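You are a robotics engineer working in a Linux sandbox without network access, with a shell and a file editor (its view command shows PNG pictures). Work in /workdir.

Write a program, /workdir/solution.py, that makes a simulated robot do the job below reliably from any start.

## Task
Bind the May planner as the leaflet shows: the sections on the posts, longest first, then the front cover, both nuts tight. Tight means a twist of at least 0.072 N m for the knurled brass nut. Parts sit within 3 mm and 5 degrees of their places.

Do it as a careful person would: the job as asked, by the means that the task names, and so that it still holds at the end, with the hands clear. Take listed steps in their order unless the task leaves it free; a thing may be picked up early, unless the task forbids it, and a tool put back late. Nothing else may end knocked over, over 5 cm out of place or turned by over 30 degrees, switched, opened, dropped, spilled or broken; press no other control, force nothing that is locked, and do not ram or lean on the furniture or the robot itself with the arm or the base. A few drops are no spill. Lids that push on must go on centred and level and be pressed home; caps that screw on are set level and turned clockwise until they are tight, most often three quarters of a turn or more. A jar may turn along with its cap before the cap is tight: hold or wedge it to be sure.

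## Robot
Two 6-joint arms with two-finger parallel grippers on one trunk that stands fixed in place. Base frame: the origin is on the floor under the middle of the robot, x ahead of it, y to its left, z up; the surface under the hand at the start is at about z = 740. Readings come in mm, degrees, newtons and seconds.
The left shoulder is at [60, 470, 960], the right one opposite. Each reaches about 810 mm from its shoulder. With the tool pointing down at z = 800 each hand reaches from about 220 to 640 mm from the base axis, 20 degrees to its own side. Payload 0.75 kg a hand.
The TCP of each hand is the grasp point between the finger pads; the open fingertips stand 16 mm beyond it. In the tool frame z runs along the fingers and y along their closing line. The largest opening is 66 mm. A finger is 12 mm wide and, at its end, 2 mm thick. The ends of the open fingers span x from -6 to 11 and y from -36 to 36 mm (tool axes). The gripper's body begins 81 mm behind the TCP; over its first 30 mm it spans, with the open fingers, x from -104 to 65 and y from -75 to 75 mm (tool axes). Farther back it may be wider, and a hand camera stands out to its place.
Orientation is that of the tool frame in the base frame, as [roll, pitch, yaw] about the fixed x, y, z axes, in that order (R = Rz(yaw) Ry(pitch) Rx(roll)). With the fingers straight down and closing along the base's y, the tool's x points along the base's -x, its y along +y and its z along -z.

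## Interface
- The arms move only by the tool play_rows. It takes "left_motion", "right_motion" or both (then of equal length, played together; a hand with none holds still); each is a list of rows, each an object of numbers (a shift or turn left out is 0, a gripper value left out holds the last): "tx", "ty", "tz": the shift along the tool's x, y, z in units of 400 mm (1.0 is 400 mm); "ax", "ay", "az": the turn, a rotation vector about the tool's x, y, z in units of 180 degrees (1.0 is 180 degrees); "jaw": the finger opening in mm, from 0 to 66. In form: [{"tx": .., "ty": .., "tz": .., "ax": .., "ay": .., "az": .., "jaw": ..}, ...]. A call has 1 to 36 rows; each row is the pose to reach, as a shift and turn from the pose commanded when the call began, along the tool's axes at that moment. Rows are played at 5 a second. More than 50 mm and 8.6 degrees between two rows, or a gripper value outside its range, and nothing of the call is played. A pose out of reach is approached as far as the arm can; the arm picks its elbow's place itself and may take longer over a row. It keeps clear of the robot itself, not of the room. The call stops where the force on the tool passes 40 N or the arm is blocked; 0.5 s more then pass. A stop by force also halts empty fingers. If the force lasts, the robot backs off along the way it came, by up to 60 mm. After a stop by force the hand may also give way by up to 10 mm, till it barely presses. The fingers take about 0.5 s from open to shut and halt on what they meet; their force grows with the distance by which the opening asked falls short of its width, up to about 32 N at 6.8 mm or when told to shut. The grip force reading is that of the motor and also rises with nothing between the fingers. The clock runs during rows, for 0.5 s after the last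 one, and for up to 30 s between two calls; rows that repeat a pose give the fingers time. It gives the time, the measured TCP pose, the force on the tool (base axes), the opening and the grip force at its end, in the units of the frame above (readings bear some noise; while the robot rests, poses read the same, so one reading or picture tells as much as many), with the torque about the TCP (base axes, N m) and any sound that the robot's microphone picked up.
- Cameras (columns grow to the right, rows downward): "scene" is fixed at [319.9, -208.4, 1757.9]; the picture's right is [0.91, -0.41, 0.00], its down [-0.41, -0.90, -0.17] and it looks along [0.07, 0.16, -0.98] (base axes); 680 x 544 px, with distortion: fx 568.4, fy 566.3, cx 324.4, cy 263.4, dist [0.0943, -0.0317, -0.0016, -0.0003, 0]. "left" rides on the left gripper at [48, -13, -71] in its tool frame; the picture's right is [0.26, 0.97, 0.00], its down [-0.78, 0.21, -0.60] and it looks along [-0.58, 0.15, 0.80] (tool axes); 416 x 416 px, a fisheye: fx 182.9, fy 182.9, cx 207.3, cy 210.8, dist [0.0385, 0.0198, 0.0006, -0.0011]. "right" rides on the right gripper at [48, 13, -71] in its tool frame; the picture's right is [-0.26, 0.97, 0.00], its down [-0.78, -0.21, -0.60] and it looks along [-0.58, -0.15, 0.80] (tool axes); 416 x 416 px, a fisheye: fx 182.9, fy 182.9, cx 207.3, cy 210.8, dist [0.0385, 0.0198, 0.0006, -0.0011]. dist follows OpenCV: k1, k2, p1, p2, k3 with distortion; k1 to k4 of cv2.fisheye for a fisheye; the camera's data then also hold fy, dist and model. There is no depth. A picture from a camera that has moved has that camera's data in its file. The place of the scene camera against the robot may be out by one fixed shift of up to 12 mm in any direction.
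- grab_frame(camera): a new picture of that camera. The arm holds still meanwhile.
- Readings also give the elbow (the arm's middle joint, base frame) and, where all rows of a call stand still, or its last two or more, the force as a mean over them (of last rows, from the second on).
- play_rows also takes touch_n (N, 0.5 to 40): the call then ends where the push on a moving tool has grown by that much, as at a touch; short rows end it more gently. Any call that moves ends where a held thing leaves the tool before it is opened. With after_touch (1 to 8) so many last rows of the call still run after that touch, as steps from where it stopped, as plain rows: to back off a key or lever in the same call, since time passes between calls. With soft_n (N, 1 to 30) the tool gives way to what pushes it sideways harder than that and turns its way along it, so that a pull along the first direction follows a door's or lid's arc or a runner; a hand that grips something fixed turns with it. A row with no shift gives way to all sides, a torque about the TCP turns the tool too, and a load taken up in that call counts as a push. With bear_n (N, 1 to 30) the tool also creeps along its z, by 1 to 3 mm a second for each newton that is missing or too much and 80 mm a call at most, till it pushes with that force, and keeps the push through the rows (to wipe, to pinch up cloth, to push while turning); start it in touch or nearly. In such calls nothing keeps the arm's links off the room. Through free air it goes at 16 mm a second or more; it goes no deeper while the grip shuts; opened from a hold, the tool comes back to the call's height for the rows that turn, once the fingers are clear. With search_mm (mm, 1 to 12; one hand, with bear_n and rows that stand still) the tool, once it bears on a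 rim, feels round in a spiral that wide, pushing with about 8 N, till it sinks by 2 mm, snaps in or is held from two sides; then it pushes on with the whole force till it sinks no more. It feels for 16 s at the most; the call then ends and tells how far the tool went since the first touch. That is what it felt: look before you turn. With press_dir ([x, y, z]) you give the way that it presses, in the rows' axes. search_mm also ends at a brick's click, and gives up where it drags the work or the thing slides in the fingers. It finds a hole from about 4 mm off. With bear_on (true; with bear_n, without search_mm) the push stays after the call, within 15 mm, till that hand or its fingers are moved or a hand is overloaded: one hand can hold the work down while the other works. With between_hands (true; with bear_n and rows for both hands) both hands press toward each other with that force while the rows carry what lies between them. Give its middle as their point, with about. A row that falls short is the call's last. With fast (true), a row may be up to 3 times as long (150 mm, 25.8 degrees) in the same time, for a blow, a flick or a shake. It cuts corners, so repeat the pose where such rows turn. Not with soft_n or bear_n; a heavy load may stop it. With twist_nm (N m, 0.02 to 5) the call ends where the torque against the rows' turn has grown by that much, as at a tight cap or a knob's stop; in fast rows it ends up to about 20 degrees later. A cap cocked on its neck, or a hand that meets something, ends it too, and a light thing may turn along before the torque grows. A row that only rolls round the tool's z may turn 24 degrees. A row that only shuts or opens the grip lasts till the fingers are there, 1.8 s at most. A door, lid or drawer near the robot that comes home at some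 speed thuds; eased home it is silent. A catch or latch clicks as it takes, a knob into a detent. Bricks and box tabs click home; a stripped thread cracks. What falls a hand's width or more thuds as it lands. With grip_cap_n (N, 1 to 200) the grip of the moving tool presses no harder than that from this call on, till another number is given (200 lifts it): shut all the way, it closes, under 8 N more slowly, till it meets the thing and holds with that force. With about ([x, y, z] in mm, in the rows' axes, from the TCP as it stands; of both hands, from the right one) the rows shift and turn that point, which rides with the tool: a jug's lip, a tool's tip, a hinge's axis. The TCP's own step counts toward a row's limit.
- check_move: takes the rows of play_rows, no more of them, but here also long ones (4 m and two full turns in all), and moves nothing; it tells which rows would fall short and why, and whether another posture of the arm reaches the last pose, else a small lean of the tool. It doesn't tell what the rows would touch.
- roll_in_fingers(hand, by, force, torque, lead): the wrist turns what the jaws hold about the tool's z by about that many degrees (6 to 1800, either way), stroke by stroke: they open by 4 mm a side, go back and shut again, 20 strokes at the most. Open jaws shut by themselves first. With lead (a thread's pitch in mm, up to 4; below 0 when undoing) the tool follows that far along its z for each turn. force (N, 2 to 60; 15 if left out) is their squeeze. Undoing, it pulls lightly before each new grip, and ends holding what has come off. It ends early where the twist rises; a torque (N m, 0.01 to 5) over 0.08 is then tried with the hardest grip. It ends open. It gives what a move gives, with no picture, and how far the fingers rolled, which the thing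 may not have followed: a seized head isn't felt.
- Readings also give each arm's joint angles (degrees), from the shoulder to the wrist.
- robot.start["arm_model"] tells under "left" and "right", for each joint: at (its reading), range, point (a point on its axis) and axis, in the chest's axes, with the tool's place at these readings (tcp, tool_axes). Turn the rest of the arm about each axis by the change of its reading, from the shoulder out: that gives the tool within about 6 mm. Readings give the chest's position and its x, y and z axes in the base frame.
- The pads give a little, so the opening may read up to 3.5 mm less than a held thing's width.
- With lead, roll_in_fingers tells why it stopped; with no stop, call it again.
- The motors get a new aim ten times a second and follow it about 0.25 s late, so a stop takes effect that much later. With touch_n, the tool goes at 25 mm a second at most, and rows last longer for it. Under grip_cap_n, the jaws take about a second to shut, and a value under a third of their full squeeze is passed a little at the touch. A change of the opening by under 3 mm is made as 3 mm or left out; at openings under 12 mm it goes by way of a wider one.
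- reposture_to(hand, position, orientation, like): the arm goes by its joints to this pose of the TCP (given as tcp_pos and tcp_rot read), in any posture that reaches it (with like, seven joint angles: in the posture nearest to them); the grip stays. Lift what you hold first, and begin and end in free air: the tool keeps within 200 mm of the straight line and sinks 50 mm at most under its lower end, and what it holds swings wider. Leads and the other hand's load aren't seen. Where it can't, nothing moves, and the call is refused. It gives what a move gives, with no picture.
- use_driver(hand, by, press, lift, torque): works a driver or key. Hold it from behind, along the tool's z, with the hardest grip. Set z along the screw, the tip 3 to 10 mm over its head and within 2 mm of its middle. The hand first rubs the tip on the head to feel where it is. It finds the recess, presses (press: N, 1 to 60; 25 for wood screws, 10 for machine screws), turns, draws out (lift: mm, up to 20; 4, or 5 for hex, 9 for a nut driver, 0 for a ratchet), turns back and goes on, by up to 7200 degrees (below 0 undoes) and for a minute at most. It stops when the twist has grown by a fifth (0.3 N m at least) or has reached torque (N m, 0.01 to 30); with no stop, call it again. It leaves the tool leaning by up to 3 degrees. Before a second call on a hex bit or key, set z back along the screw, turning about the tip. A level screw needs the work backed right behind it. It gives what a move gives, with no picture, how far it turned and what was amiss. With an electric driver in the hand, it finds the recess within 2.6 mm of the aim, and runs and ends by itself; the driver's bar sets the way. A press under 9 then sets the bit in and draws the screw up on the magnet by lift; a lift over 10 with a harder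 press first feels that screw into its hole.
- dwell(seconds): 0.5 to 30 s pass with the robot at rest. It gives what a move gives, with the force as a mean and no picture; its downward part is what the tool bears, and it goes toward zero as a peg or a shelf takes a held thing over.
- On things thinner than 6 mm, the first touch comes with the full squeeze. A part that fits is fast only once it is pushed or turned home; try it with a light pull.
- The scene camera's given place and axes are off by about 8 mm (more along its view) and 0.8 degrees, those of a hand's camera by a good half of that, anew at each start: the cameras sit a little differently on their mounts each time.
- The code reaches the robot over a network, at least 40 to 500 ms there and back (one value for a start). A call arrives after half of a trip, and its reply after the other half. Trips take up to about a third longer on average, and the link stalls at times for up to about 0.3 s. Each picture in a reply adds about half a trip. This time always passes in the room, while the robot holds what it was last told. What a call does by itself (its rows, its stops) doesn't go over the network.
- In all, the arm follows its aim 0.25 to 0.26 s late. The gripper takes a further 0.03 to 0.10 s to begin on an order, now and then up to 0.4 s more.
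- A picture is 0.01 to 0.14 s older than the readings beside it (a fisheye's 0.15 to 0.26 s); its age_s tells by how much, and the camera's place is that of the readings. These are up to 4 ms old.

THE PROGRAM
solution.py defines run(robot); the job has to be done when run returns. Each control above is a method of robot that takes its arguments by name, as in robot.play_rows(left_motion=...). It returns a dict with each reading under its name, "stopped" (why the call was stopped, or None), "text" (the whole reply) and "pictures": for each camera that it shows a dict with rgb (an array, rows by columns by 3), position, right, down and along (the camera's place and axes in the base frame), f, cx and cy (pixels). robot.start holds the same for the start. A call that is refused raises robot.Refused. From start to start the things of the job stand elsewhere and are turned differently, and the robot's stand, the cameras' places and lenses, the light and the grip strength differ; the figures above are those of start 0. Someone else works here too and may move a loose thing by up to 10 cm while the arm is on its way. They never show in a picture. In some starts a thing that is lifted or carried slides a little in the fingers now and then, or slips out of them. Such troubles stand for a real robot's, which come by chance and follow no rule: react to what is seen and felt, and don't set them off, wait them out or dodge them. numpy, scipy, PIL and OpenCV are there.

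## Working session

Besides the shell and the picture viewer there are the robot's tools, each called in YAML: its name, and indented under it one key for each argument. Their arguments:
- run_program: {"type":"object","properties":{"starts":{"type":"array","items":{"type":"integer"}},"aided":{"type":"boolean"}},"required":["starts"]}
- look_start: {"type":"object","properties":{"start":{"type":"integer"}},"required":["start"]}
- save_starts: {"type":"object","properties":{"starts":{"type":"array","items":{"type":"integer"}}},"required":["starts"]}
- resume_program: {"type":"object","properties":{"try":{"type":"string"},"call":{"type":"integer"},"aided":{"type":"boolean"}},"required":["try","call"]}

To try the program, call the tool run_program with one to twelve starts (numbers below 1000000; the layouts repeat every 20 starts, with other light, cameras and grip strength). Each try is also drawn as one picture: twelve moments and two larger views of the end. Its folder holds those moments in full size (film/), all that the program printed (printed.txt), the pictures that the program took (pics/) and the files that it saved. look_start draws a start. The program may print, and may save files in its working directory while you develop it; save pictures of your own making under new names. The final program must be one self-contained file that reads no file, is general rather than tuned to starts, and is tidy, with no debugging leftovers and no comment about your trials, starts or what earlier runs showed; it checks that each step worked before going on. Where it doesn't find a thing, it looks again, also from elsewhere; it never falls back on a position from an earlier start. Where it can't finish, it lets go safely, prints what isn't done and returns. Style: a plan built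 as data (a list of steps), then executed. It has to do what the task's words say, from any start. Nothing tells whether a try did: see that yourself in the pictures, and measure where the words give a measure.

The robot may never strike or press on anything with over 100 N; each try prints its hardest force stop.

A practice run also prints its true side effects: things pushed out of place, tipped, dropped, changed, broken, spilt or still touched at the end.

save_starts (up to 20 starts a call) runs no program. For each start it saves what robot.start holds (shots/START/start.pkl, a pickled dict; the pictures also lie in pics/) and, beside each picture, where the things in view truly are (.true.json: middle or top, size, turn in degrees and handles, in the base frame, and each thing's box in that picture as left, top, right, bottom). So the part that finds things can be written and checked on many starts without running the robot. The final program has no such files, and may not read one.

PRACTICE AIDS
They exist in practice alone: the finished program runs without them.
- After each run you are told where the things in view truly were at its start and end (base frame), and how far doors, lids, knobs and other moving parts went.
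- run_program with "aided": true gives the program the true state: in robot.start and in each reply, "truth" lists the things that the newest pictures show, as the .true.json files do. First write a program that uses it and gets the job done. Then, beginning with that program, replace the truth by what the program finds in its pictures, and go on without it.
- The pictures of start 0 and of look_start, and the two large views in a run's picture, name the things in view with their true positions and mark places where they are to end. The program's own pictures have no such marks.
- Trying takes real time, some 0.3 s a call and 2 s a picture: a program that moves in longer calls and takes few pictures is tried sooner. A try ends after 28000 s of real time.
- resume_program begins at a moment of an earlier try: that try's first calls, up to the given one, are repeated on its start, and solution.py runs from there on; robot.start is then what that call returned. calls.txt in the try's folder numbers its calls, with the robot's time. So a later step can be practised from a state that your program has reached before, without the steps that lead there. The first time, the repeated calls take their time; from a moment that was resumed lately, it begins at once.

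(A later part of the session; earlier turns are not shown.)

```bash
cd /workdir && ls && wc -l src/* && cat src/00_head.py && cat src/90_run.py
```

```text
dev
pics
runs
shots
solution.py
src
start0
   68 src/00_head.py
   77 src/10_geom.py
  261 src/20_view.py
  232 src/30_arm.py
  161 src/40_board.py
  254 src/50_parts.py
  600 src/60_job.py
   38 src/90_run.py
 1691 total
import cv2
import numpy as np
from scipy.spatial import ConvexHull
from scipy.spatial.transform import Rotation

# The robot
JOINTS = [0, 1, 3, 4, 5, 6]
FRICTION = np.radians([0.25, 0.6, 0.3, 0.15, 0.1, 0.2])
SAG = np.radians([0, 0.9, 0.5, 0, 0.1, 0])
MOST_SAG = np.radians(3)
WRIST = 200
JOINT_STIFFNESS = 1.5e5  # N mm for a radian
MOST_ROWS, REST_ROWS, ROW_TURN, ROW_ROLL = 36, 3, 6.0, 20.0
FREE_PACE, CARRY_PACE, NEAR_PACE, FINE_PACE = 28.0, 18.0, 5.0, 1.5
OPEN, HARDEST_GRIP, TOUCH = 66, 200, 4
ATTEMPTS = 8
LENS_CIRCLE = 0.505
EDGE_NOISE = 0.35
FINGER_TIP = (3.4, 0, 16.3)
FINGER_OUTLINE = (  # from, to (y outward from the pad), the share that is used, the free side
    ((8.21, -0.04, 16.25), (-1.45, -0.04, 16.25), (0.25, 0.75), (0, 0, 1)),
    ((-1.45, -0.04, 16.25), (-25.91, 6.78, -50.76), (0.05, 0.9), (-1, 0, 0)),
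    ((8.21, 2.09, 16.25), (16.99, 21.16, -27.48), (0.06, 0.75), (1, 1, 0)))
FINGER_SOLIDS = (
    [(8.2, 0, 16.3), (-1.5, 0, 16.3), (8.2, 2.1, 16.3), (-1.5, 2.1, 16.3), (18, 5.5, -35), (18, 24, -35),
     (-27, 6.5, -53), (-27, 26, -53), (18, 7, -75), (18, 27, -75), (-20, 7, -75), (-20, 27, -75)],
    [(18, 6, -33), (18, 27, -33), (24, 6, -38), (24, 27, -38), (26, 6, -46), (26, 27, -46),
     (24, 6, -53), (24, 27, -53), (18, 6, -58), (18, 27, -58)])
PALM_SOLID = [(x, y, z) for x in (-104, 15) for y in (-75, 75) for z in (-70, -100)]

# The binding board, in its own frame: the origin is the middle of its top
TABLE_HEIGHT = 740
BOARD_SIZE = (330, 740, 9)
CRADLE_X, CRADLE_HALF_WIDTH, CRADLE_ENDS, CRADLE_TOP = 50, 35.8, (84, 108.3), 15
BACK_BOARD_LENGTH = 200
STACK_TOP, POST_TOP = 46, 53
POSTS = np.array([(68, 86, POST_TOP), (68, 12, POST_TOP)])

# The planner's parts; a leaf's frame lies on its top, in the middle of its punched end
LEAF_WIDTH = 55
HOLES, HOLE_RADIUS = ((18, -14), (18, -88)), 3
BETWEEN_HOLES = np.r_[np.mean(HOLES, 0), 0]
LEAF_REST, MOST_DROOP, STEEPEST = 9, 17, 35
NUT_RADIUS, NUT_RIM, NUT_HEIGHT = 7.75, 7.05, 12
COVER, PALEST = "front cover", "pink section"
TAB = 12
LEAVES = (  # name, length, thickness, hue of the tab
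    ("blue section", 196, 4, -155), ("purple section", 184, 4, -72), ("orange section", 172, 4, 20),
    ("yellow section", 160, 4, 49), ("green section", 148, 4, 93), ("red section", 136, 4, 3),
    ("pink section", 124, 4, -12), (COVER, 112, 3, None))

# How the job is done
LEAF_STATION, NUT_STATION = (395, -40), (395, 75)
SURVEY = (375, 175, 25)  # distance from the middle, height, lean
SEARCH = ((15, 70, 150), (-40, 135, 150), (0, 375, 175), (90, 110, 130), (-90, 300, 130), (90, 300, 130), (0, 460, 150))
SLIDE_LEAN, SLIDE_FORCE, DRAG_LEAN, DRAG_FORCE = 22, 15, 30, 7
LEAF_LEAN, LEAF_GRIPS, LEAF_FORCE, TIP_BELOW = 18, (60, 85, 40), 18, 0.5
WIGGLES = (2, 3, 4, 5, 6, 6, 6, 6)
NUT_SEARCH = ((-50, 40), (-50, -60), (-50, 150), (-120, 40), (-50, 260), (-50, -140), (110, 120))
NUT_GROUNDS = (((-165, -200), (165, 200), 0), ((22, -12), (79, 101), STACK_TOP))  # corners and height
NUT_OPENING, NUT_FORCE, BEARING_FORCE = 30, 21, 5
NUT_CLEARING, CLEARING_YAW, TUMBLE, NUT_LEAN = (-75, 150, 0), 45, (30, -45), 25
NUT_AXIS = np.array([2, 0, FINGER_TIP[2]])  # where a carried nut's axis passes between the fingertips
ROLL_AXIS = FINGER_TIP[2] * np.array([0, 0, 1])
TURNING_HEIGHT, PITCH = STACK_TOP + 5.5, 0.8
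STROKE, THREAD_TURN, MOST_TURN = 270, 2000, 4000
SLIP_TWIST, AMPLE_TWIST = 0.085, 0.13
CARRY_HEIGHT, LANE = 90, -35


PLAN = [
    ("find the binding board", Job.find_board),
    ("calibrate the cameras", Job.calibrate_cameras),
    ("bring the board within both hands' reach", Job.slide_board, LEAF_STATION),
    *[(f"put the {name} on the posts", Job.bind, name) for name, *_ in LEAVES],
    ("bring the posts within upright reach", Job.slide_board, NUT_STATION),
    ("screw the first nut tight", Job.fasten, 0),
    ("screw the second nut tight", Job.fasten, 1),
    ("slide the board back to its place", Job.slide_board, None),
]


def attempt(robot, step, *arguments):
    """Try a step once; returns what went wrong, or None."""
    try:
        step(*arguments)
    except (Setback, robot.Refused) as setback:
        TRACE("SETBACK", setback)
        return str(setback)
    return None


def run(robot):
    job = Job(robot)
    for done, (title, step, *arguments) in enumerate(PLAN):
        TRACE("step", title)
        for _ in range(ATTEMPTS):
            fault = attempt(robot, step, job, *arguments)
            if fault is None:
                break
            print(f"Trying to {title}: {fault}")
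            attempt(robot, job.recover)
        else:
            print("Not done:", "; ".join(entry[0] for entry in PLAN[done:]))
            return
    print("The planner is bound.")
```

```bash
cd /workdir && cat src/60_job.py
```

```text
# ---------------------------------------------------------------- the job

def hand(arm, point, lean, at=(0, 0, 0), roll=0):
    """The tool leaning to its own side, with its point 'at' on the given point; unrolled, it closes along x."""
    s, c = np.sin(np.radians(lean)), np.cos(np.radians(lean))
    T = frame(point, (0, -arm.sign * c, s), -arm.sign * X, (0, -arm.sign * s, -c))
    return T @ pose(turn=roll * Z) @ pose(-np.asarray(at, float))


def upright(point):
    """The tool pointing straight down and closing along y."""
    return pose(point, 180 * Y)


class Job:
    """The steps of the job. Poses are in the board's frame."""

    def __init__(self, robot):
        self.robot = robot
        self.arms = self.left, self.right = Arm(robot, "left"), Arm(robot, "right")
        self.board = Board(self.arms)
        self.leaves = {name: Leaf(name, length, thickness) for name, length, thickness, _ in LEAVES}
        self.stack, self.turned = [], {}
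        self.home = None

    # -- moving

    def where(self, arm):
        return self.board.true_of(arm, arm.read)

    def go(self, arm, *poses, **options):
        drive({arm: [self.board.read_of(arm, T) for T in poses]}, **options)

    def go_both(self, place, **options):
        drive({arm: [self.board.read_of(arm, place(arm))] for arm in self.arms}, **options)

    def rise(self, arm, height):
        """Lift the tool straight up to a height over the board."""
        T = self.where(arm)
        if T[2, 3] < height - 3:
            self.go(arm, raised(T, min(14, height - T[2, 3])), pace=NEAR_PACE, free=False)
            self.go(arm, raised(T, height - T[2, 3]), pace=CARRY_PACE)

    def travel(self, arm, T, **options):
        """Go to T over the top of everything on the board."""
        expect(arm.reaches(self.board.read_of(arm, T)), "a place is out of the arm's reach")
        self.rise(arm, CARRY_HEIGHT)
        self.go(arm, raised(T, max(0, CARRY_HEIGHT - T[2, 3])), T, pace=CARRY_PACE, **options)

    def carry(self, arm, T):
        """Bring a load to T from beside the cradle, so that it hangs over the posts no longer than it must."""
        here = self.where(arm)
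        lane = [pose((LANE - T[0, 3], y - T[1, 3], here[2, 3] - T[2, 3])) @ T for y in (here[1, 3], T[1, 3])]
        self.go(arm, *lane, T, pace=CARRY_PACE)

    def withdraw(self, arm):
        """Let go and take the hand back over its own end of the board."""
        arm.let_go(min(OPEN, arm.jaw + 25))
        self.rise(arm, CARRY_HEIGHT)
        if arm.sign * arm.rolled > 0:
            arm.roll_to(-60 * arm.sign)
        self.travel(arm, self.survey_pose(arm), jaw=OPEN)

    def lower(self, arm, goal, point, gate=0.0, within=0.45, span=0):
        """Let the tool down to the goal step by step, keeping its point over its place there.

        The last 'gate' mm are begun only once all within 'span' of the point is in line.
        It ends early where the tool meets something, and returns how far short that is.
        """
        target, waits, lag = apply(goal, point), 0, 0
        for _ in range(60):
            now = self.where(arm)
            miss, yaw = apply(now, point) - target, heading(now @ inv(goal))
            TRACE("lower", arm, miss, yaw, arm.push, lag)
            if miss[2] < 0.4 or arm.push > 3 * TOUCH or (arm.push > TOUCH and lag > 2):
                break
            room, gain = miss[2] - gate, 1.0
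            if room > 0.6:
                down, gain = min(room, 3.5), 1.0 if gate else 0.5
            elif room < -1.5:
                down, gain = min(miss[2], 1.5), 0.5
            elif np.linalg.norm(miss[:2]) + span * abs(np.radians(yaw)) < within or waits > 7:
                down = min(miss[2], 1.5)
            else:
                down, waits = 0, waits + 1
            before = arm.read[2, 3]
            arm.nudge(apply(arm.read, point), self.board.T[:3, :3] @ np.r_[-gain * miss[:2], -down], -gain * yaw)
            lag = max(0, 0.8 * lag + down - (before - arm.read[2, 3]))
        return miss[2]

    # -- looking

    def solids(self):
        return ([leaf.solid(leaf.T) for leaf in self.leaves.values() if leaf.T is not None]
                + [Nut.solid(pose((*POSTS[number, :2], STACK_TOP + NUT_HEIGHT))) for number in self.turned])

    def survey_pose(self, arm):
        out, height, lean = SURVEY
        return hand(arm, (0, arm.sign * out, height), lean)

    def note_leaves(self, view):
        """Note the loose leaves that a picture shows."""
        for name, T in find_leaves(view).items():
            if self.leaves[name] not in self.stack:
                self.leaves[name].T = T

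    def look(self, arm):
        view = self.board.glance(arm)
        self.board.track(arm, view, self.solids())
        return view

    def sight_board(self):
        """Find the board and the loose leaves on it."""
        views = self.board.find(self.solids())
        for view in views or ():
            self.note_leaves(view)
        return views is not None

    def survey(self, shift=np.eye(4)):
        """Find the board anew from over both its ends; shift is how it should have moved."""
        for lift in (0, 40, 80):
            self.go_both(lambda arm: shift @ raised(self.survey_pose(arm), lift), jaw=OPEN)
            if self.sight_board():
                return
        raise Setback("the binding board can't be made out")

    # -- the board

    def find_board(self):
        out, height, lean = SURVEY
        for x, lift in ((470, 30), (400, 80), (520, 80)):
            for arm in self.arms:
                arm.jump(hand(arm, (x, arm.sign * out - 30, TABLE_HEIGHT + height + lift), lean))
            if self.sight_board():
                return
        raise Setback("the binding board isn't to be seen")

    def calibrate_cameras(self):
        """Find where each camera sits on its hand, from its fingers' outline over the bare table."""
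        waiting = list(self.arms)
        for x, out in ((0, 90), (60, 110), (-60, 70)):
            fits = {arm: Fit(inv(arm.given_mount), spread(5, 5, 6, 0.35, 0.35, 0.35), 0, 0, 0) for arm in waiting}
            for jaw in (OPEN, 44):
                self.go_both(lambda arm: hand(arm, (x, arm.sign * (BOARD_SIZE[1] / 2 + out), 80), 0), jaw=jaw)
                for arm, fit in fits.items():
                    view, edges = arm.picture(), finger_edges(arm.jaw)
                    view.free = view.lens
                    T = fit.T if fit.used else view.best_shift(fit.T, edges[::2], lattice((16, 2), (16, 2), (20, 2)))
                    fits[arm] = view.fit(T, edges, fit.cov, (5, 3, 2, 2))
            for arm, fit in fits.items():
                TRACE("mount", arm, fit)
                if fit.share > 0.8 and fit.rms < 0.3:
                    arm.mount = inv(fit.T)
                    waiting.remove(arm)
            if not waiting:
                self.survey()
                self.home = self.board.T
                return
        raise Setback("a hand's camera can't be calibrated")

    def slide_board(self, place):
        """Take the board between both hands by its ends and slide it over the table."""
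        goal = self.home if place is None else pose((*place, self.board.T[2, 3]))

        def pad(arm, gap, z):
            end = (0, arm.sign * (BOARD_SIZE[1] / 2 + gap), z - BOARD_SIZE[2])
            return hand(arm, end, SLIDE_LEAN, FINGER_TIP + arm.sign * OPEN / 2 * Y, 90 * arm.sign)

        for _ in range(3):
            self.go_both(lambda arm: pad(arm, 14, 70), jaw=OPEN)
            self.drag(pad, goal, SLIDE_FORCE)
            self.survey(inv(self.board.T) @ goal)
            miss = six(inv(goal) @ self.board.T)
            if np.linalg.norm(miss[:2]) < (25 if place is None else 14) and abs(miss[5]) < 3:
                return
        raise Setback("the board won't slide to its place")

    def drag(self, pad, goal, force):
        """Press a finger of each hand on an end of something and move it as the board would move to the goal.

        pad(arm, gap, z) is the tool's pose with the fingertip that far from the end and over the ground.
        """
        self.go_both(lambda arm: pad(arm, 14, 16), pace=NEAR_PACE)
        self.go_both(lambda arm: pad(arm, 14, 6), pace=3)
        start, floor = self.board.T, dict.fromkeys(self.arms, 6)
        for _ in range(6):
            if all(arm.force[2] > TOUCH for arm in self.arms):
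                break
            for arm in self.arms:
                floor[arm] -= 2 * (arm.force[2] <= TOUCH)
            self.go_both(lambda arm: pad(arm, 14, floor[arm]), pace=2, free=False)
            TRACE("slide", self)
        for squeeze in force * np.array([0.8, 1.45, 2]):
            for arm in self.arms:
                floor[arm] += np.clip(arm.force[2] / 3, 0, 3)
            self.go_both(lambda arm: pad(arm, -squeeze, floor[arm]), pace=4, free=False)
            TRACE("slide", self)
            if self.left.force[1] - self.right.force[1] > 2 * force:
                break
        grip = {arm: inv(start) @ arm.read for arm in self.arms}
        lead = {arm: (arm.goal - arm.read)[:3, 3] for arm in self.arms}
        count = int(np.ceil(np.linalg.norm(goal[:2, 3] - start[:2, 3]) / 20))
        for k in range(count + 1):
            T = between(start, goal, min(1, (k + 1) / count))
            drive({arm: [pose(lead[arm]) @ T @ grip[arm]] for arm in self.arms}, pace=4, free=False)
            miss = {arm: (T @ grip[arm] - arm.read)[:3, 3] for arm in self.arms}
            TRACE("slide", self, miss)
            for arm in self.arms:
                along = np.mean([m[1] for m in miss.values()])
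                lead[arm] += 0.7 * np.clip((miss[arm][0], along, miss[arm][2] + arm.force[2] / 8), -8, 8)
        drive({arm: [pose(10 * arm.sign * goal[:3, 1] + 2 * Z) @ arm.read] for arm in self.arms}, pace=4, free=False)
        TRACE("slide", self)
        drive({arm: [raised(arm.goal, 70)] for arm in self.arms}, pace=CARRY_PACE)

    # -- the leaves

    def top(self):
        return CRADLE_TOP + sum(leaf.thickness for leaf in self.stack)

    def seat(self, leaf):
        """The leaf's pose on top of the stack."""
        return pose((CRADLE_X, BACK_BOARD_LENGTH / 2, self.top() + leaf.thickness))

    @staticmethod
    def hover(leaf, gap):
        """The leaf's pose with its underside this far over the posts."""
        return pose((CRADLE_X, BACK_BOARD_LENGTH / 2, POST_TOP + gap + leaf.thickness))

    def hanging(self, leaf):
        """The leaf's pose if it is caught on the posts' steps and droops on its other side."""
        gap = STACK_TOP - self.top()
        droop = min(MOST_DROOP, np.degrees(gap / (LEAF_WIDTH / 2 + BETWEEN_HOLES[0])))
        return raised(self.seat(leaf), gap) @ pose(BETWEEN_HOLES, -droop * Y) @ pose(-BETWEEN_HOLES)

    def seated(self, leaf):
        miss = apply(leaf.T, leaf.middle) - apply(self.seat(leaf), leaf.middle)
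        return abs(miss).max() < 5 and tilt(leaf.T) < (2.8 if leaf.name == COVER else 4.5)

    @staticmethod
    def grasp(arm, leaf):
        """The tool's pose in the leaf's frame."""
        return hand(arm, (0, -leaf.grips[0], -leaf.thickness - TIP_BELOW), LEAF_LEAN, FINGER_TIP)

    def sight_posts(self, arm):
        """With no leaf in the way, learn which readings put the hand over the posts."""
        leaf = self.leaves[COVER]
        for gap in (60, 8):
            self.go(arm, self.hover(leaf, gap) @ self.grasp(arm, leaf), pace=CARRY_PACE)
            expect(self.board.track(arm, self.board.glance(arm), self.solids()), "the cradle isn't to be seen")
        arm.knows_posts = True

    def search_leaf(self, leaf):
        """Look for a leaf from over all parts of the board."""
        leaf.T, threaded = None, (self.seat(leaf), self.hanging(leaf), raised(self.hanging(leaf), 6))
        for x, out, height in SEARCH:
            for arm in self.arms:
                self.travel(arm, hand(arm, (x, arm.sign * out, height), SURVEY[2]), jaw=OPEN)
                view = self.look(arm)
                self.travel(arm, self.survey_pose(arm))
                self.note_leaves(view)
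                if leaf.T is None or leaf.near_cradle():
                    leaf.T = find_fallen(view, leaf, self.top(), threaded)
                if leaf.T is not None:
                    return
        raise Setback(f"the {leaf.name} isn't to be seen")

    def free_leaf(self, leaf):
        """Take a leaf that leans against the stack or the posts by its ends and draw it off to the lane."""
        x, y, _ = apply(leaf.T, -leaf.length / 2 * Y)
        place = pose((x - 10, y, self.top() + 12) if leaf.on_stack() else (min(x - 10, 1), y, 0), heading(leaf.T) * Z)

        def pad(arm, gap, z):
            return place @ hand(arm, (0, arm.sign * (leaf.length / 2 + gap), z), DRAG_LEAN, FINGER_TIP, 90 * arm.sign)

        self.go_both(lambda arm: hand(arm, (0, y / 2 + arm.sign * 130, 140), DRAG_LEAN))
        for arm in self.arms:
            self.look(arm)
        self.go_both(lambda arm: pad(arm, 14, 100 - place[2, 3]), jaw=0)
        self.drag(pad, self.board.T @ pose((LANE - 15 - x) * X), DRAG_FORCE)
        leaf.T = None
        self.survey()

    def locate_leaf(self, leaf):
        """See to it that the leaf's place is known and that the fingers have room beside it."""
        for _ in range(3):
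            if leaf.T is None or leaf.near_cradle():
                self.search_leaf(leaf)
            if not leaf.near_cradle() or leaf.on_stack() and tilt(leaf.T) < STEEPEST:
                return
            self.free_leaf(leaf)
        raise Setback(f"the {leaf.name} won't come away from the stack")

    def bind(self, name):
        leaf = self.leaves[name]
        self.locate_leaf(leaf)
        if not self.seated(leaf):
            arms = self.arms if apply(leaf.T, leaf.middle)[1] > 40 else self.arms[::-1]
            arm = max(arms, key=lambda arm: arm.reaches(self.board.read_of(arm, leaf.T @ self.grasp(arm, leaf))))
            if not arm.knows_posts:
                self.sight_posts(arm)
            self.pick_leaf(arm, leaf)
            self.thread_leaf(arm, leaf)
            self.release_leaf(arm, leaf)
            self.travel(arm, self.survey_pose(arm))
        self.stack.append(leaf)

    def pick_leaf(self, arm, leaf):
        edges, least = (leaf.page, 0.55) if leaf.near_cradle() else (leaf.edges, 0.7)
        grasp, T, leaf.T = self.grasp(arm, leaf), leaf.T, None
        self.travel(arm, raised(T @ grasp, 65), jaw=OPEN)
        for height, doubt in ((24, spread(6, 6, 5, 3, 4, 3)), (8, spread(2, 2, 1.5, 1, 1, 1))):
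            view = self.board.glance(arm)
            fit = view.fit_wide(view.board @ T, edges, doubt, pivot=leaf.middle)
            TRACE("leaf", arm, view, fit, edges, (), view.board @ T)
            expect(fit.used > 60 and fit.share > least and leaf_name(view, fit.T) in (leaf.name, None),
                   f"the {leaf.name} isn't where it was")
            T = inv(view.board) @ fit.T
            self.go(arm, raised(T @ grasp, height), pace=NEAR_PACE)
        short = self.lower(arm, T @ grasp, FINGER_TIP, gate=5, within=1.5)
        TRACE("short", short, six(T))
        if short < 9:
            arm.grip(LEAF_WIDTH - 10, grip_cap_n=LEAF_FORCE)
        if abs(arm.jaw - LEAF_WIDTH) > 3.5:
            leaf.grips.append(leaf.grips.pop(0))
            raise Setback(f"the fingers didn't get round the {leaf.name}")
        arm.load, arm.held, arm.source = leaf, inv(self.where(arm)) @ T, self.where(arm)
        TRACE("grip", arm, arm.held)
        self.rise(arm, CARRY_HEIGHT)

    def watch_leaf(self, arm, leaf):
        """Measure how the leaf sits in the fingers, and where they are; returns the leaf's pose."""
        expect(abs(arm.jaw - LEAF_WIDTH) < 3.5, f"the {leaf.name} slipped out")
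        view, guess = self.board.glance(arm), inv(arm.mount) @ arm.held
        for doubt in (spread(1, 2, 1.5, 2, 1, 1), spread(2, 8, 3, 8, 3, 3)):
            fit = view.fit_wide(guess, leaf.edges, doubt, pivot=(0, -leaf.grips[0], 0))
            TRACE("held", arm, view, fit, leaf.edges, (), guess)
            if fit.used > 50 and fit.share > 0.55:
                arm.held = arm.mount @ fit.T
                self.board.track(arm, view, self.solids(), [leaf.solid(arm.held)])
                return self.where(arm) @ arm.held
        raise Setback(f"the {leaf.name} can't be made out in the fingers")

    def thread_leaf(self, arm, leaf):
        """Bring the leaf's holes over the tips of the posts and on to their shanks."""
        self.carry(arm, self.hover(leaf, 28) @ inv(arm.held))
        self.watch_leaf(arm, leaf)
        for _ in range(3):
            self.go(arm, self.hover(leaf, 22) @ inv(arm.held), self.hover(leaf, 9) @ inv(arm.held), pace=3)
            if tilt(self.watch_leaf(arm, leaf)) < 2.5:
                self.lower(arm, self.hover(leaf, -4) @ inv(arm.held), apply(arm.held, BETWEEN_HOLES), 5.5, span=37)
                if self.ease_leaf(arm, leaf):
                    return
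            self.rise(arm, CARRY_HEIGHT)
        raise Setback(f"the {leaf.name} won't go on the posts")

    def ease_leaf(self, arm, leaf):
        """Wiggle the leaf under a light push past the step below the posts' tips; tells whether it went.

        The cover's seat lies too close under the step to tell the two apart, so it gets all wiggles.
        """
        for size in WIGGLES:
            T = self.watch_leaf(arm, leaf)
            miss = apply(T, [(*hole, -leaf.thickness) for hole in HOLES]) - POSTS
            height = POST_TOP + miss[:, 2].max()
            TRACE("holes", miss, arm.push)
            if height > POST_TOP - 1 and size > WIGGLES[1] or abs(miss[:, :2]).max() > HOLE_RADIUS:
                return False
            if height < STACK_TOP - 1:
                return True
            shift = np.r_[-0.5 * miss[:, :2].mean(0), -3.5 * (arm.push < TOUCH and tilt(T) < 3.5)]
            arm.nudge(apply(arm.read @ arm.held, BETWEEN_HOLES), self.board.T[:3, :3] @ shift, -0.5 * heading(T), size)
        return leaf.name == COVER and height < STACK_TOP + 3

    def release_leaf(self, arm, leaf):
        """Run the leaf down the posts, let it go and see that it lies on the stack."""
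        seat, held, point = self.seat(leaf), arm.held, apply(arm.held, BETWEEN_HOLES)
        fingers = max(0, 1.5 - apply(inv(held), FINGER_TIP)[2] - leaf.thickness)
        for size in WIGGLES:
            if self.lower(arm, raised(seat, fingers + 0.5) @ inv(held), point) < 3:
                break
            arm.nudge(apply(arm.read, point), np.zeros(3), 0, size)
        else:
            raise Setback(f"the {leaf.name} jams on the posts")
        arm.grip(OPEN)
        arm.load = None
        self.go(arm, self.hover(leaf, 9) @ inv(held), pace=NEAR_PACE)
        view, hanging = self.board.glance(arm), self.hanging(leaf)
        self.board.track(arm, view, self.solids() + [leaf.solid(seat), leaf.solid(hanging)])
        fit = max((view.fit(view.board @ T, leaf.edges, doubt, (4, 3, 2), pivot=leaf.middle)
                   for T, doubt in ((seat, spread(1, 1, 1.5, 1, 1, 1)), (hanging, spread(1, 1, 3, 2, 4, 1)))),
                  key=lambda fit: fit.used)
        TRACE("seated", arm, view, fit, leaf.edges, (), view.board @ seat)
        leaf.T = inv(view.board) @ fit.T
        expect(fit.share > 0.5 and self.seated(leaf), f"the {leaf.name} doesn't lie on the stack")

    # -- the nuts

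    def search_nut(self, arm):
        """The place of a loose nut."""
        for x, y in NUT_SEARCH:
            over = upright((x, y, 125))
            if arm.reaches(self.board.read_of(arm, over)):
                self.travel(arm, over, jaw=NUT_OPENING)
                found = find_nuts(self.look(arm), self.solids())
                if found:
                    return max(found, key=lambda place: place[1, 3])
        raise Setback("no loose nut is to be seen")

    @staticmethod
    def pinch(place, lean):
        """The tool's pose round a nut at this place: it closes along the place's y and leans toward its x."""
        return place @ pose(NUT_HEIGHT / 2 * Z, (180 + lean) * Y) @ pose(NUT_HEIGHT / 2 * Z - NUT_AXIS)

    def take_nut(self, arm, place, lean):
        """Grip a loose nut with the fingertips down beside it, which tells how deep it sits in them.

        Returns whether it stood on its open end.
        """
        yaw, floor = heading(place), place[2, 3]
        self.travel(arm, raised(self.pinch(place, lean), 110))
        self.look(arm)
        self.go(arm, raised(self.pinch(place, lean), 45), pace=CARRY_PACE)
        for doubt, height in ((4, 24), (2, 18)):
            view = self.board.glance(arm)
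            fit, stands = sight_nut(view, place, doubt)
            expect(fit.used >= 20 and fit.share > 0.5, "the nut isn't where it was")
            seen = inv(view.board) @ fit.T
            place = pose((*seen[:2, 3], floor), (yaw + (0 if stands else wrap(heading(seen) - yaw, 90))) * Z)
            self.go(arm, raised(self.pinch(place, lean), height), pace=NEAR_PACE)
        short = self.lower(arm, raised(self.pinch(place, lean), -7), NUT_AXIS, gate=15, within=0.7)
        TRACE("short", short, stands, six(place))
        expect(abs(short - 7) < 6, "the fingers didn't get down beside the nut")
        arm.grip(NUT_RADIUS, grip_cap_n=NUT_FORCE)
        expect(abs(arm.jaw - Nut.width) < 3.5, "the fingers missed the nut")
        arm.load, arm.held, arm.source = Nut, pose(NUT_AXIS - NUT_HEIGHT * Z, 180 * Y), self.where(arm)
        return not shows_bore(view, fit.T @ Nut.standing) and stands

    def put_nut(self, arm, place, lean):
        self.travel(arm, raised(self.pinch(place, lean), 25))
        TRACE("put", self.lower(arm, raised(self.pinch(place, lean), -15), NUT_AXIS), arm.jaw)
        arm.let_go(NUT_OPENING)

    def pick_nut(self, arm):
        """Lift a nut, open end down. One that has fallen over is taken into the clear and tumbled upright."""
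        clearing = pose(NUT_CLEARING, CLEARING_YAW * Z)
        for _ in range(6):
            place = self.search_nut(arm)
            x, y, floor = place[:3, 3] - CRADLE_X * X
            lean = NUT_LEAN * np.sign(x) * (floor == 0 and abs(x) < LEAF_WIDTH and abs(y) < CRADLE_ENDS[1] + 10)
            ready = self.take_nut(arm, place, lean)
            if ready and not lean:
                self.watch_nut(arm, self.board.glance(arm))
                return self.rise(arm, CARRY_HEIGHT)
            by_its_ends = arm.jaw < (NUT_HEIGHT + Nut.width) / 2
            self.put_nut(arm, *((clearing @ pose(turn=-90 * Z), 0) if by_its_ends else (clearing, lean)))
            if not ready:
                self.take_nut(arm, clearing, TUMBLE[0])
                self.put_nut(arm, clearing, TUMBLE[1])
        raise Setback("the nut won't stand upright")

    @staticmethod
    def watch_nut(arm, view):
        """Measure how the nut sits in the fingers; returns how far it has moved in them."""
        view.free, before = view.lens, arm.held
        fit = fit_nut(view, inv(arm.mount) @ before, spread(1.5, 0.2, 0.2, 0.1, 0.1, 0.1))
        TRACE("nutfit", arm, view, fit, Nut.outline(fit.T), (), inv(arm.mount) @ before)
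        expect(abs(arm.jaw - Nut.width) < 3.5 and fit.share > 0.6, "the nut can't be made out in the fingers")
        arm.held = arm.mount @ fit.T
        TRACE("in hand", arm.held[:3, 3])
        return np.linalg.norm((arm.held - before)[:3, 3])

    def set_nut(self, arm, post):
        """Set the nut over the post's tip, which it takes in by a good millimetre."""
        def over(gap):
            return pose(post + (gap + NUT_HEIGHT) * Z) @ inv(arm.held)

        self.carry(arm, over(30))
        for _ in range(2):
            expect(self.watch_nut(arm, self.look(arm)) < 1.2, "the nut has shifted in the fingers")
            self.go(arm, over(10), pace=3)
            self.look(arm)
            foot = apply(arm.held, -NUT_HEIGHT * Z)
            met = sunk = 8 - self.lower(arm, over(-8), foot, gate=9.5)
            if -1.5 < met < 1.4:
                arm.nudge(apply(arm.read, foot), np.zeros(3), 0, WIGGLES[0])
                sunk = post[2] - apply(self.where(arm), foot)[2]
            TRACE("set", met, sunk)
            if max(sunk - 0.7, sunk - met - 0.9) > 0 and sunk < 5:
                arm.load = None
                return
            self.rise(arm, over(30)[2, 3])
        raise Setback("the nut won't go on the post")

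    def meet_nut(self, arm, number, place):
        """Bring the open fingers round the nut whose axis is there, with their tips clear of the cover."""
        height, nudges = TURNING_HEIGHT + PITCH * max(0, THREAD_TURN - self.turned[number]) / 360, 0
        for _ in range(30):
            miss = apply(self.where(arm), ROLL_AXIS) - (*place[:2], height)
            TRACE("  centre", miss.round(1), arm.force)
            expect(np.linalg.norm(miss[:2]) < 9 and arm.push < 3 * TOUCH, "the fingers don't get round the nut")
            if abs(miss[2]) > 2.5:
                arm.heave(-3 * np.sign(miss[2]))
            elif np.linalg.norm(miss[:2]) > 1.4 and nudges < 4:
                arm.nudge(apply(arm.read, ROLL_AXIS), self.board.T[:3, :3] @ np.r_[-0.7 * miss[:2], 0], 0)
                nudges += 1
            else:
                return
        raise Setback("the fingers don't settle round the nut")

    def reach_for_nut(self, arm, number):
        """Come down on a nut that was left on its post."""
        post = POSTS[number]
        for height, pace in ((65, CARRY_PACE), (40, NEAR_PACE)):
            self.go(arm, upright(post + height * Z), pace=pace, jaw=NUT_OPENING)
            view = self.board.glance(arm)
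            expect(self.board.track(arm, view, self.solids()), "the board isn't where it was")
        if not bears_nut(view, post):
            del self.turned[number]
            raise Setback("the nut has come off its post")
        arm.roll_to(-STROKE / 2)
        now = self.where(arm)
        self.lower(arm, pose((*post[:2], TURNING_HEIGHT + 2) - apply(now, ROLL_AXIS)) @ now, ROLL_AXIS, 11, 1.5)
        self.meet_nut(arm, number, post)

    def roll_back(self, arm, number, axis=ROLL_AXIS):
        """Let go of the nut on its post and make ready for the next stroke."""
        place = apply(self.where(arm), axis)
        TRACE("stroke", self.turned[number], arm.jaw, arm.twist, arm.force, place, np.degrees(self.where(arm)[:2, 2]))
        arm.bear(-BEARING_FORCE)
        arm.grip(NUT_OPENING)
        arm.roll_to(-STROKE / 2)
        self.meet_nut(arm, number, place)

    @staticmethod
    def grip_nut(arm, force):
        """Grip the nut and bear down on it, lest the light planner ride up out of its shallow cradle."""
        arm.grip(0, grip_cap_n=force)
        expect(abs(arm.jaw - Nut.width) < 3.5, "the fingers missed the nut on its post")
        arm.bear(BEARING_FORCE)

    def tighten_nut(self, arm):
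        """Make a stroke in small steps with the hardest grip; tells whether the nut got tight.

        It is tight once it takes ample twist, over the joint's own friction, or enough
        twist while it stands still, so that its corners force the fingers apart.
        """
        idle, twists, jaws = [], [], []
        for _ in range(7):
            arm.roll(1.5, rest=2)
            idle.append(arm.twist)
        self.grip_nut(arm, HARDEST_GRIP)
        while arm.rolled < STROKE / 2:
            arm.roll(3.5, rest=2)
            twists.append(arm.twist - np.mean(idle[1:]))
            jaws.append(arm.jaw)
            twist = sum(twists[-4:]) / 4
            if twist >= AMPLE_TWIST or twist >= SLIP_TWIST and arm.jaw > min(jaws) + 0.6:
                TRACE("tight", np.round(idle, 2), np.round(twists, 2), jaws, apply(self.where(arm), ROLL_AXIS), arm.force)
                return True
        TRACE("loose", np.round(idle, 2), np.round(twists, 2), jaws)
        return False

    def fasten(self, number):
        arm = self.left
        if number in self.turned:
            self.reach_for_nut(arm, number)
        else:
            self.pick_nut(arm)
            self.set_nut(arm, POSTS[number])
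            self.turned[number] = STROKE / 2 - arm.rolled
            arm.bear(BEARING_FORCE / 2)
            arm.roll_to(STROKE / 2)
            self.roll_back(arm, number, arm.held[:3, 3])
        while self.turned[number] < THREAD_TURN:
            self.grip_nut(arm, NUT_FORCE)
            arm.roll_to(STROKE / 2)
            self.turned[number] += STROKE
            self.roll_back(arm, number)
        while not self.tighten_nut(arm):
            self.turned[number] += STROKE
            expect(self.turned[number] < MOST_TURN, "the nut doesn't get tight")
            self.roll_back(arm, number)
        arm.bear(-BEARING_FORCE)
        self.withdraw(arm)

    # -- after a setback

    def recover(self):
        """Put down what a hand still holds and take both hands out of the way."""
        for arm in self.arms:
            arm.goal = arm.read
            if arm.load and abs(arm.jaw - arm.load.width) < 3.5:
                self.travel(arm, raised(arm.source, 15))
                self.lower(arm, arm.source, FINGER_TIP)
            if arm.anchor:
                self.withdraw(arm)
        if self.home is not None:
            self.survey()
```

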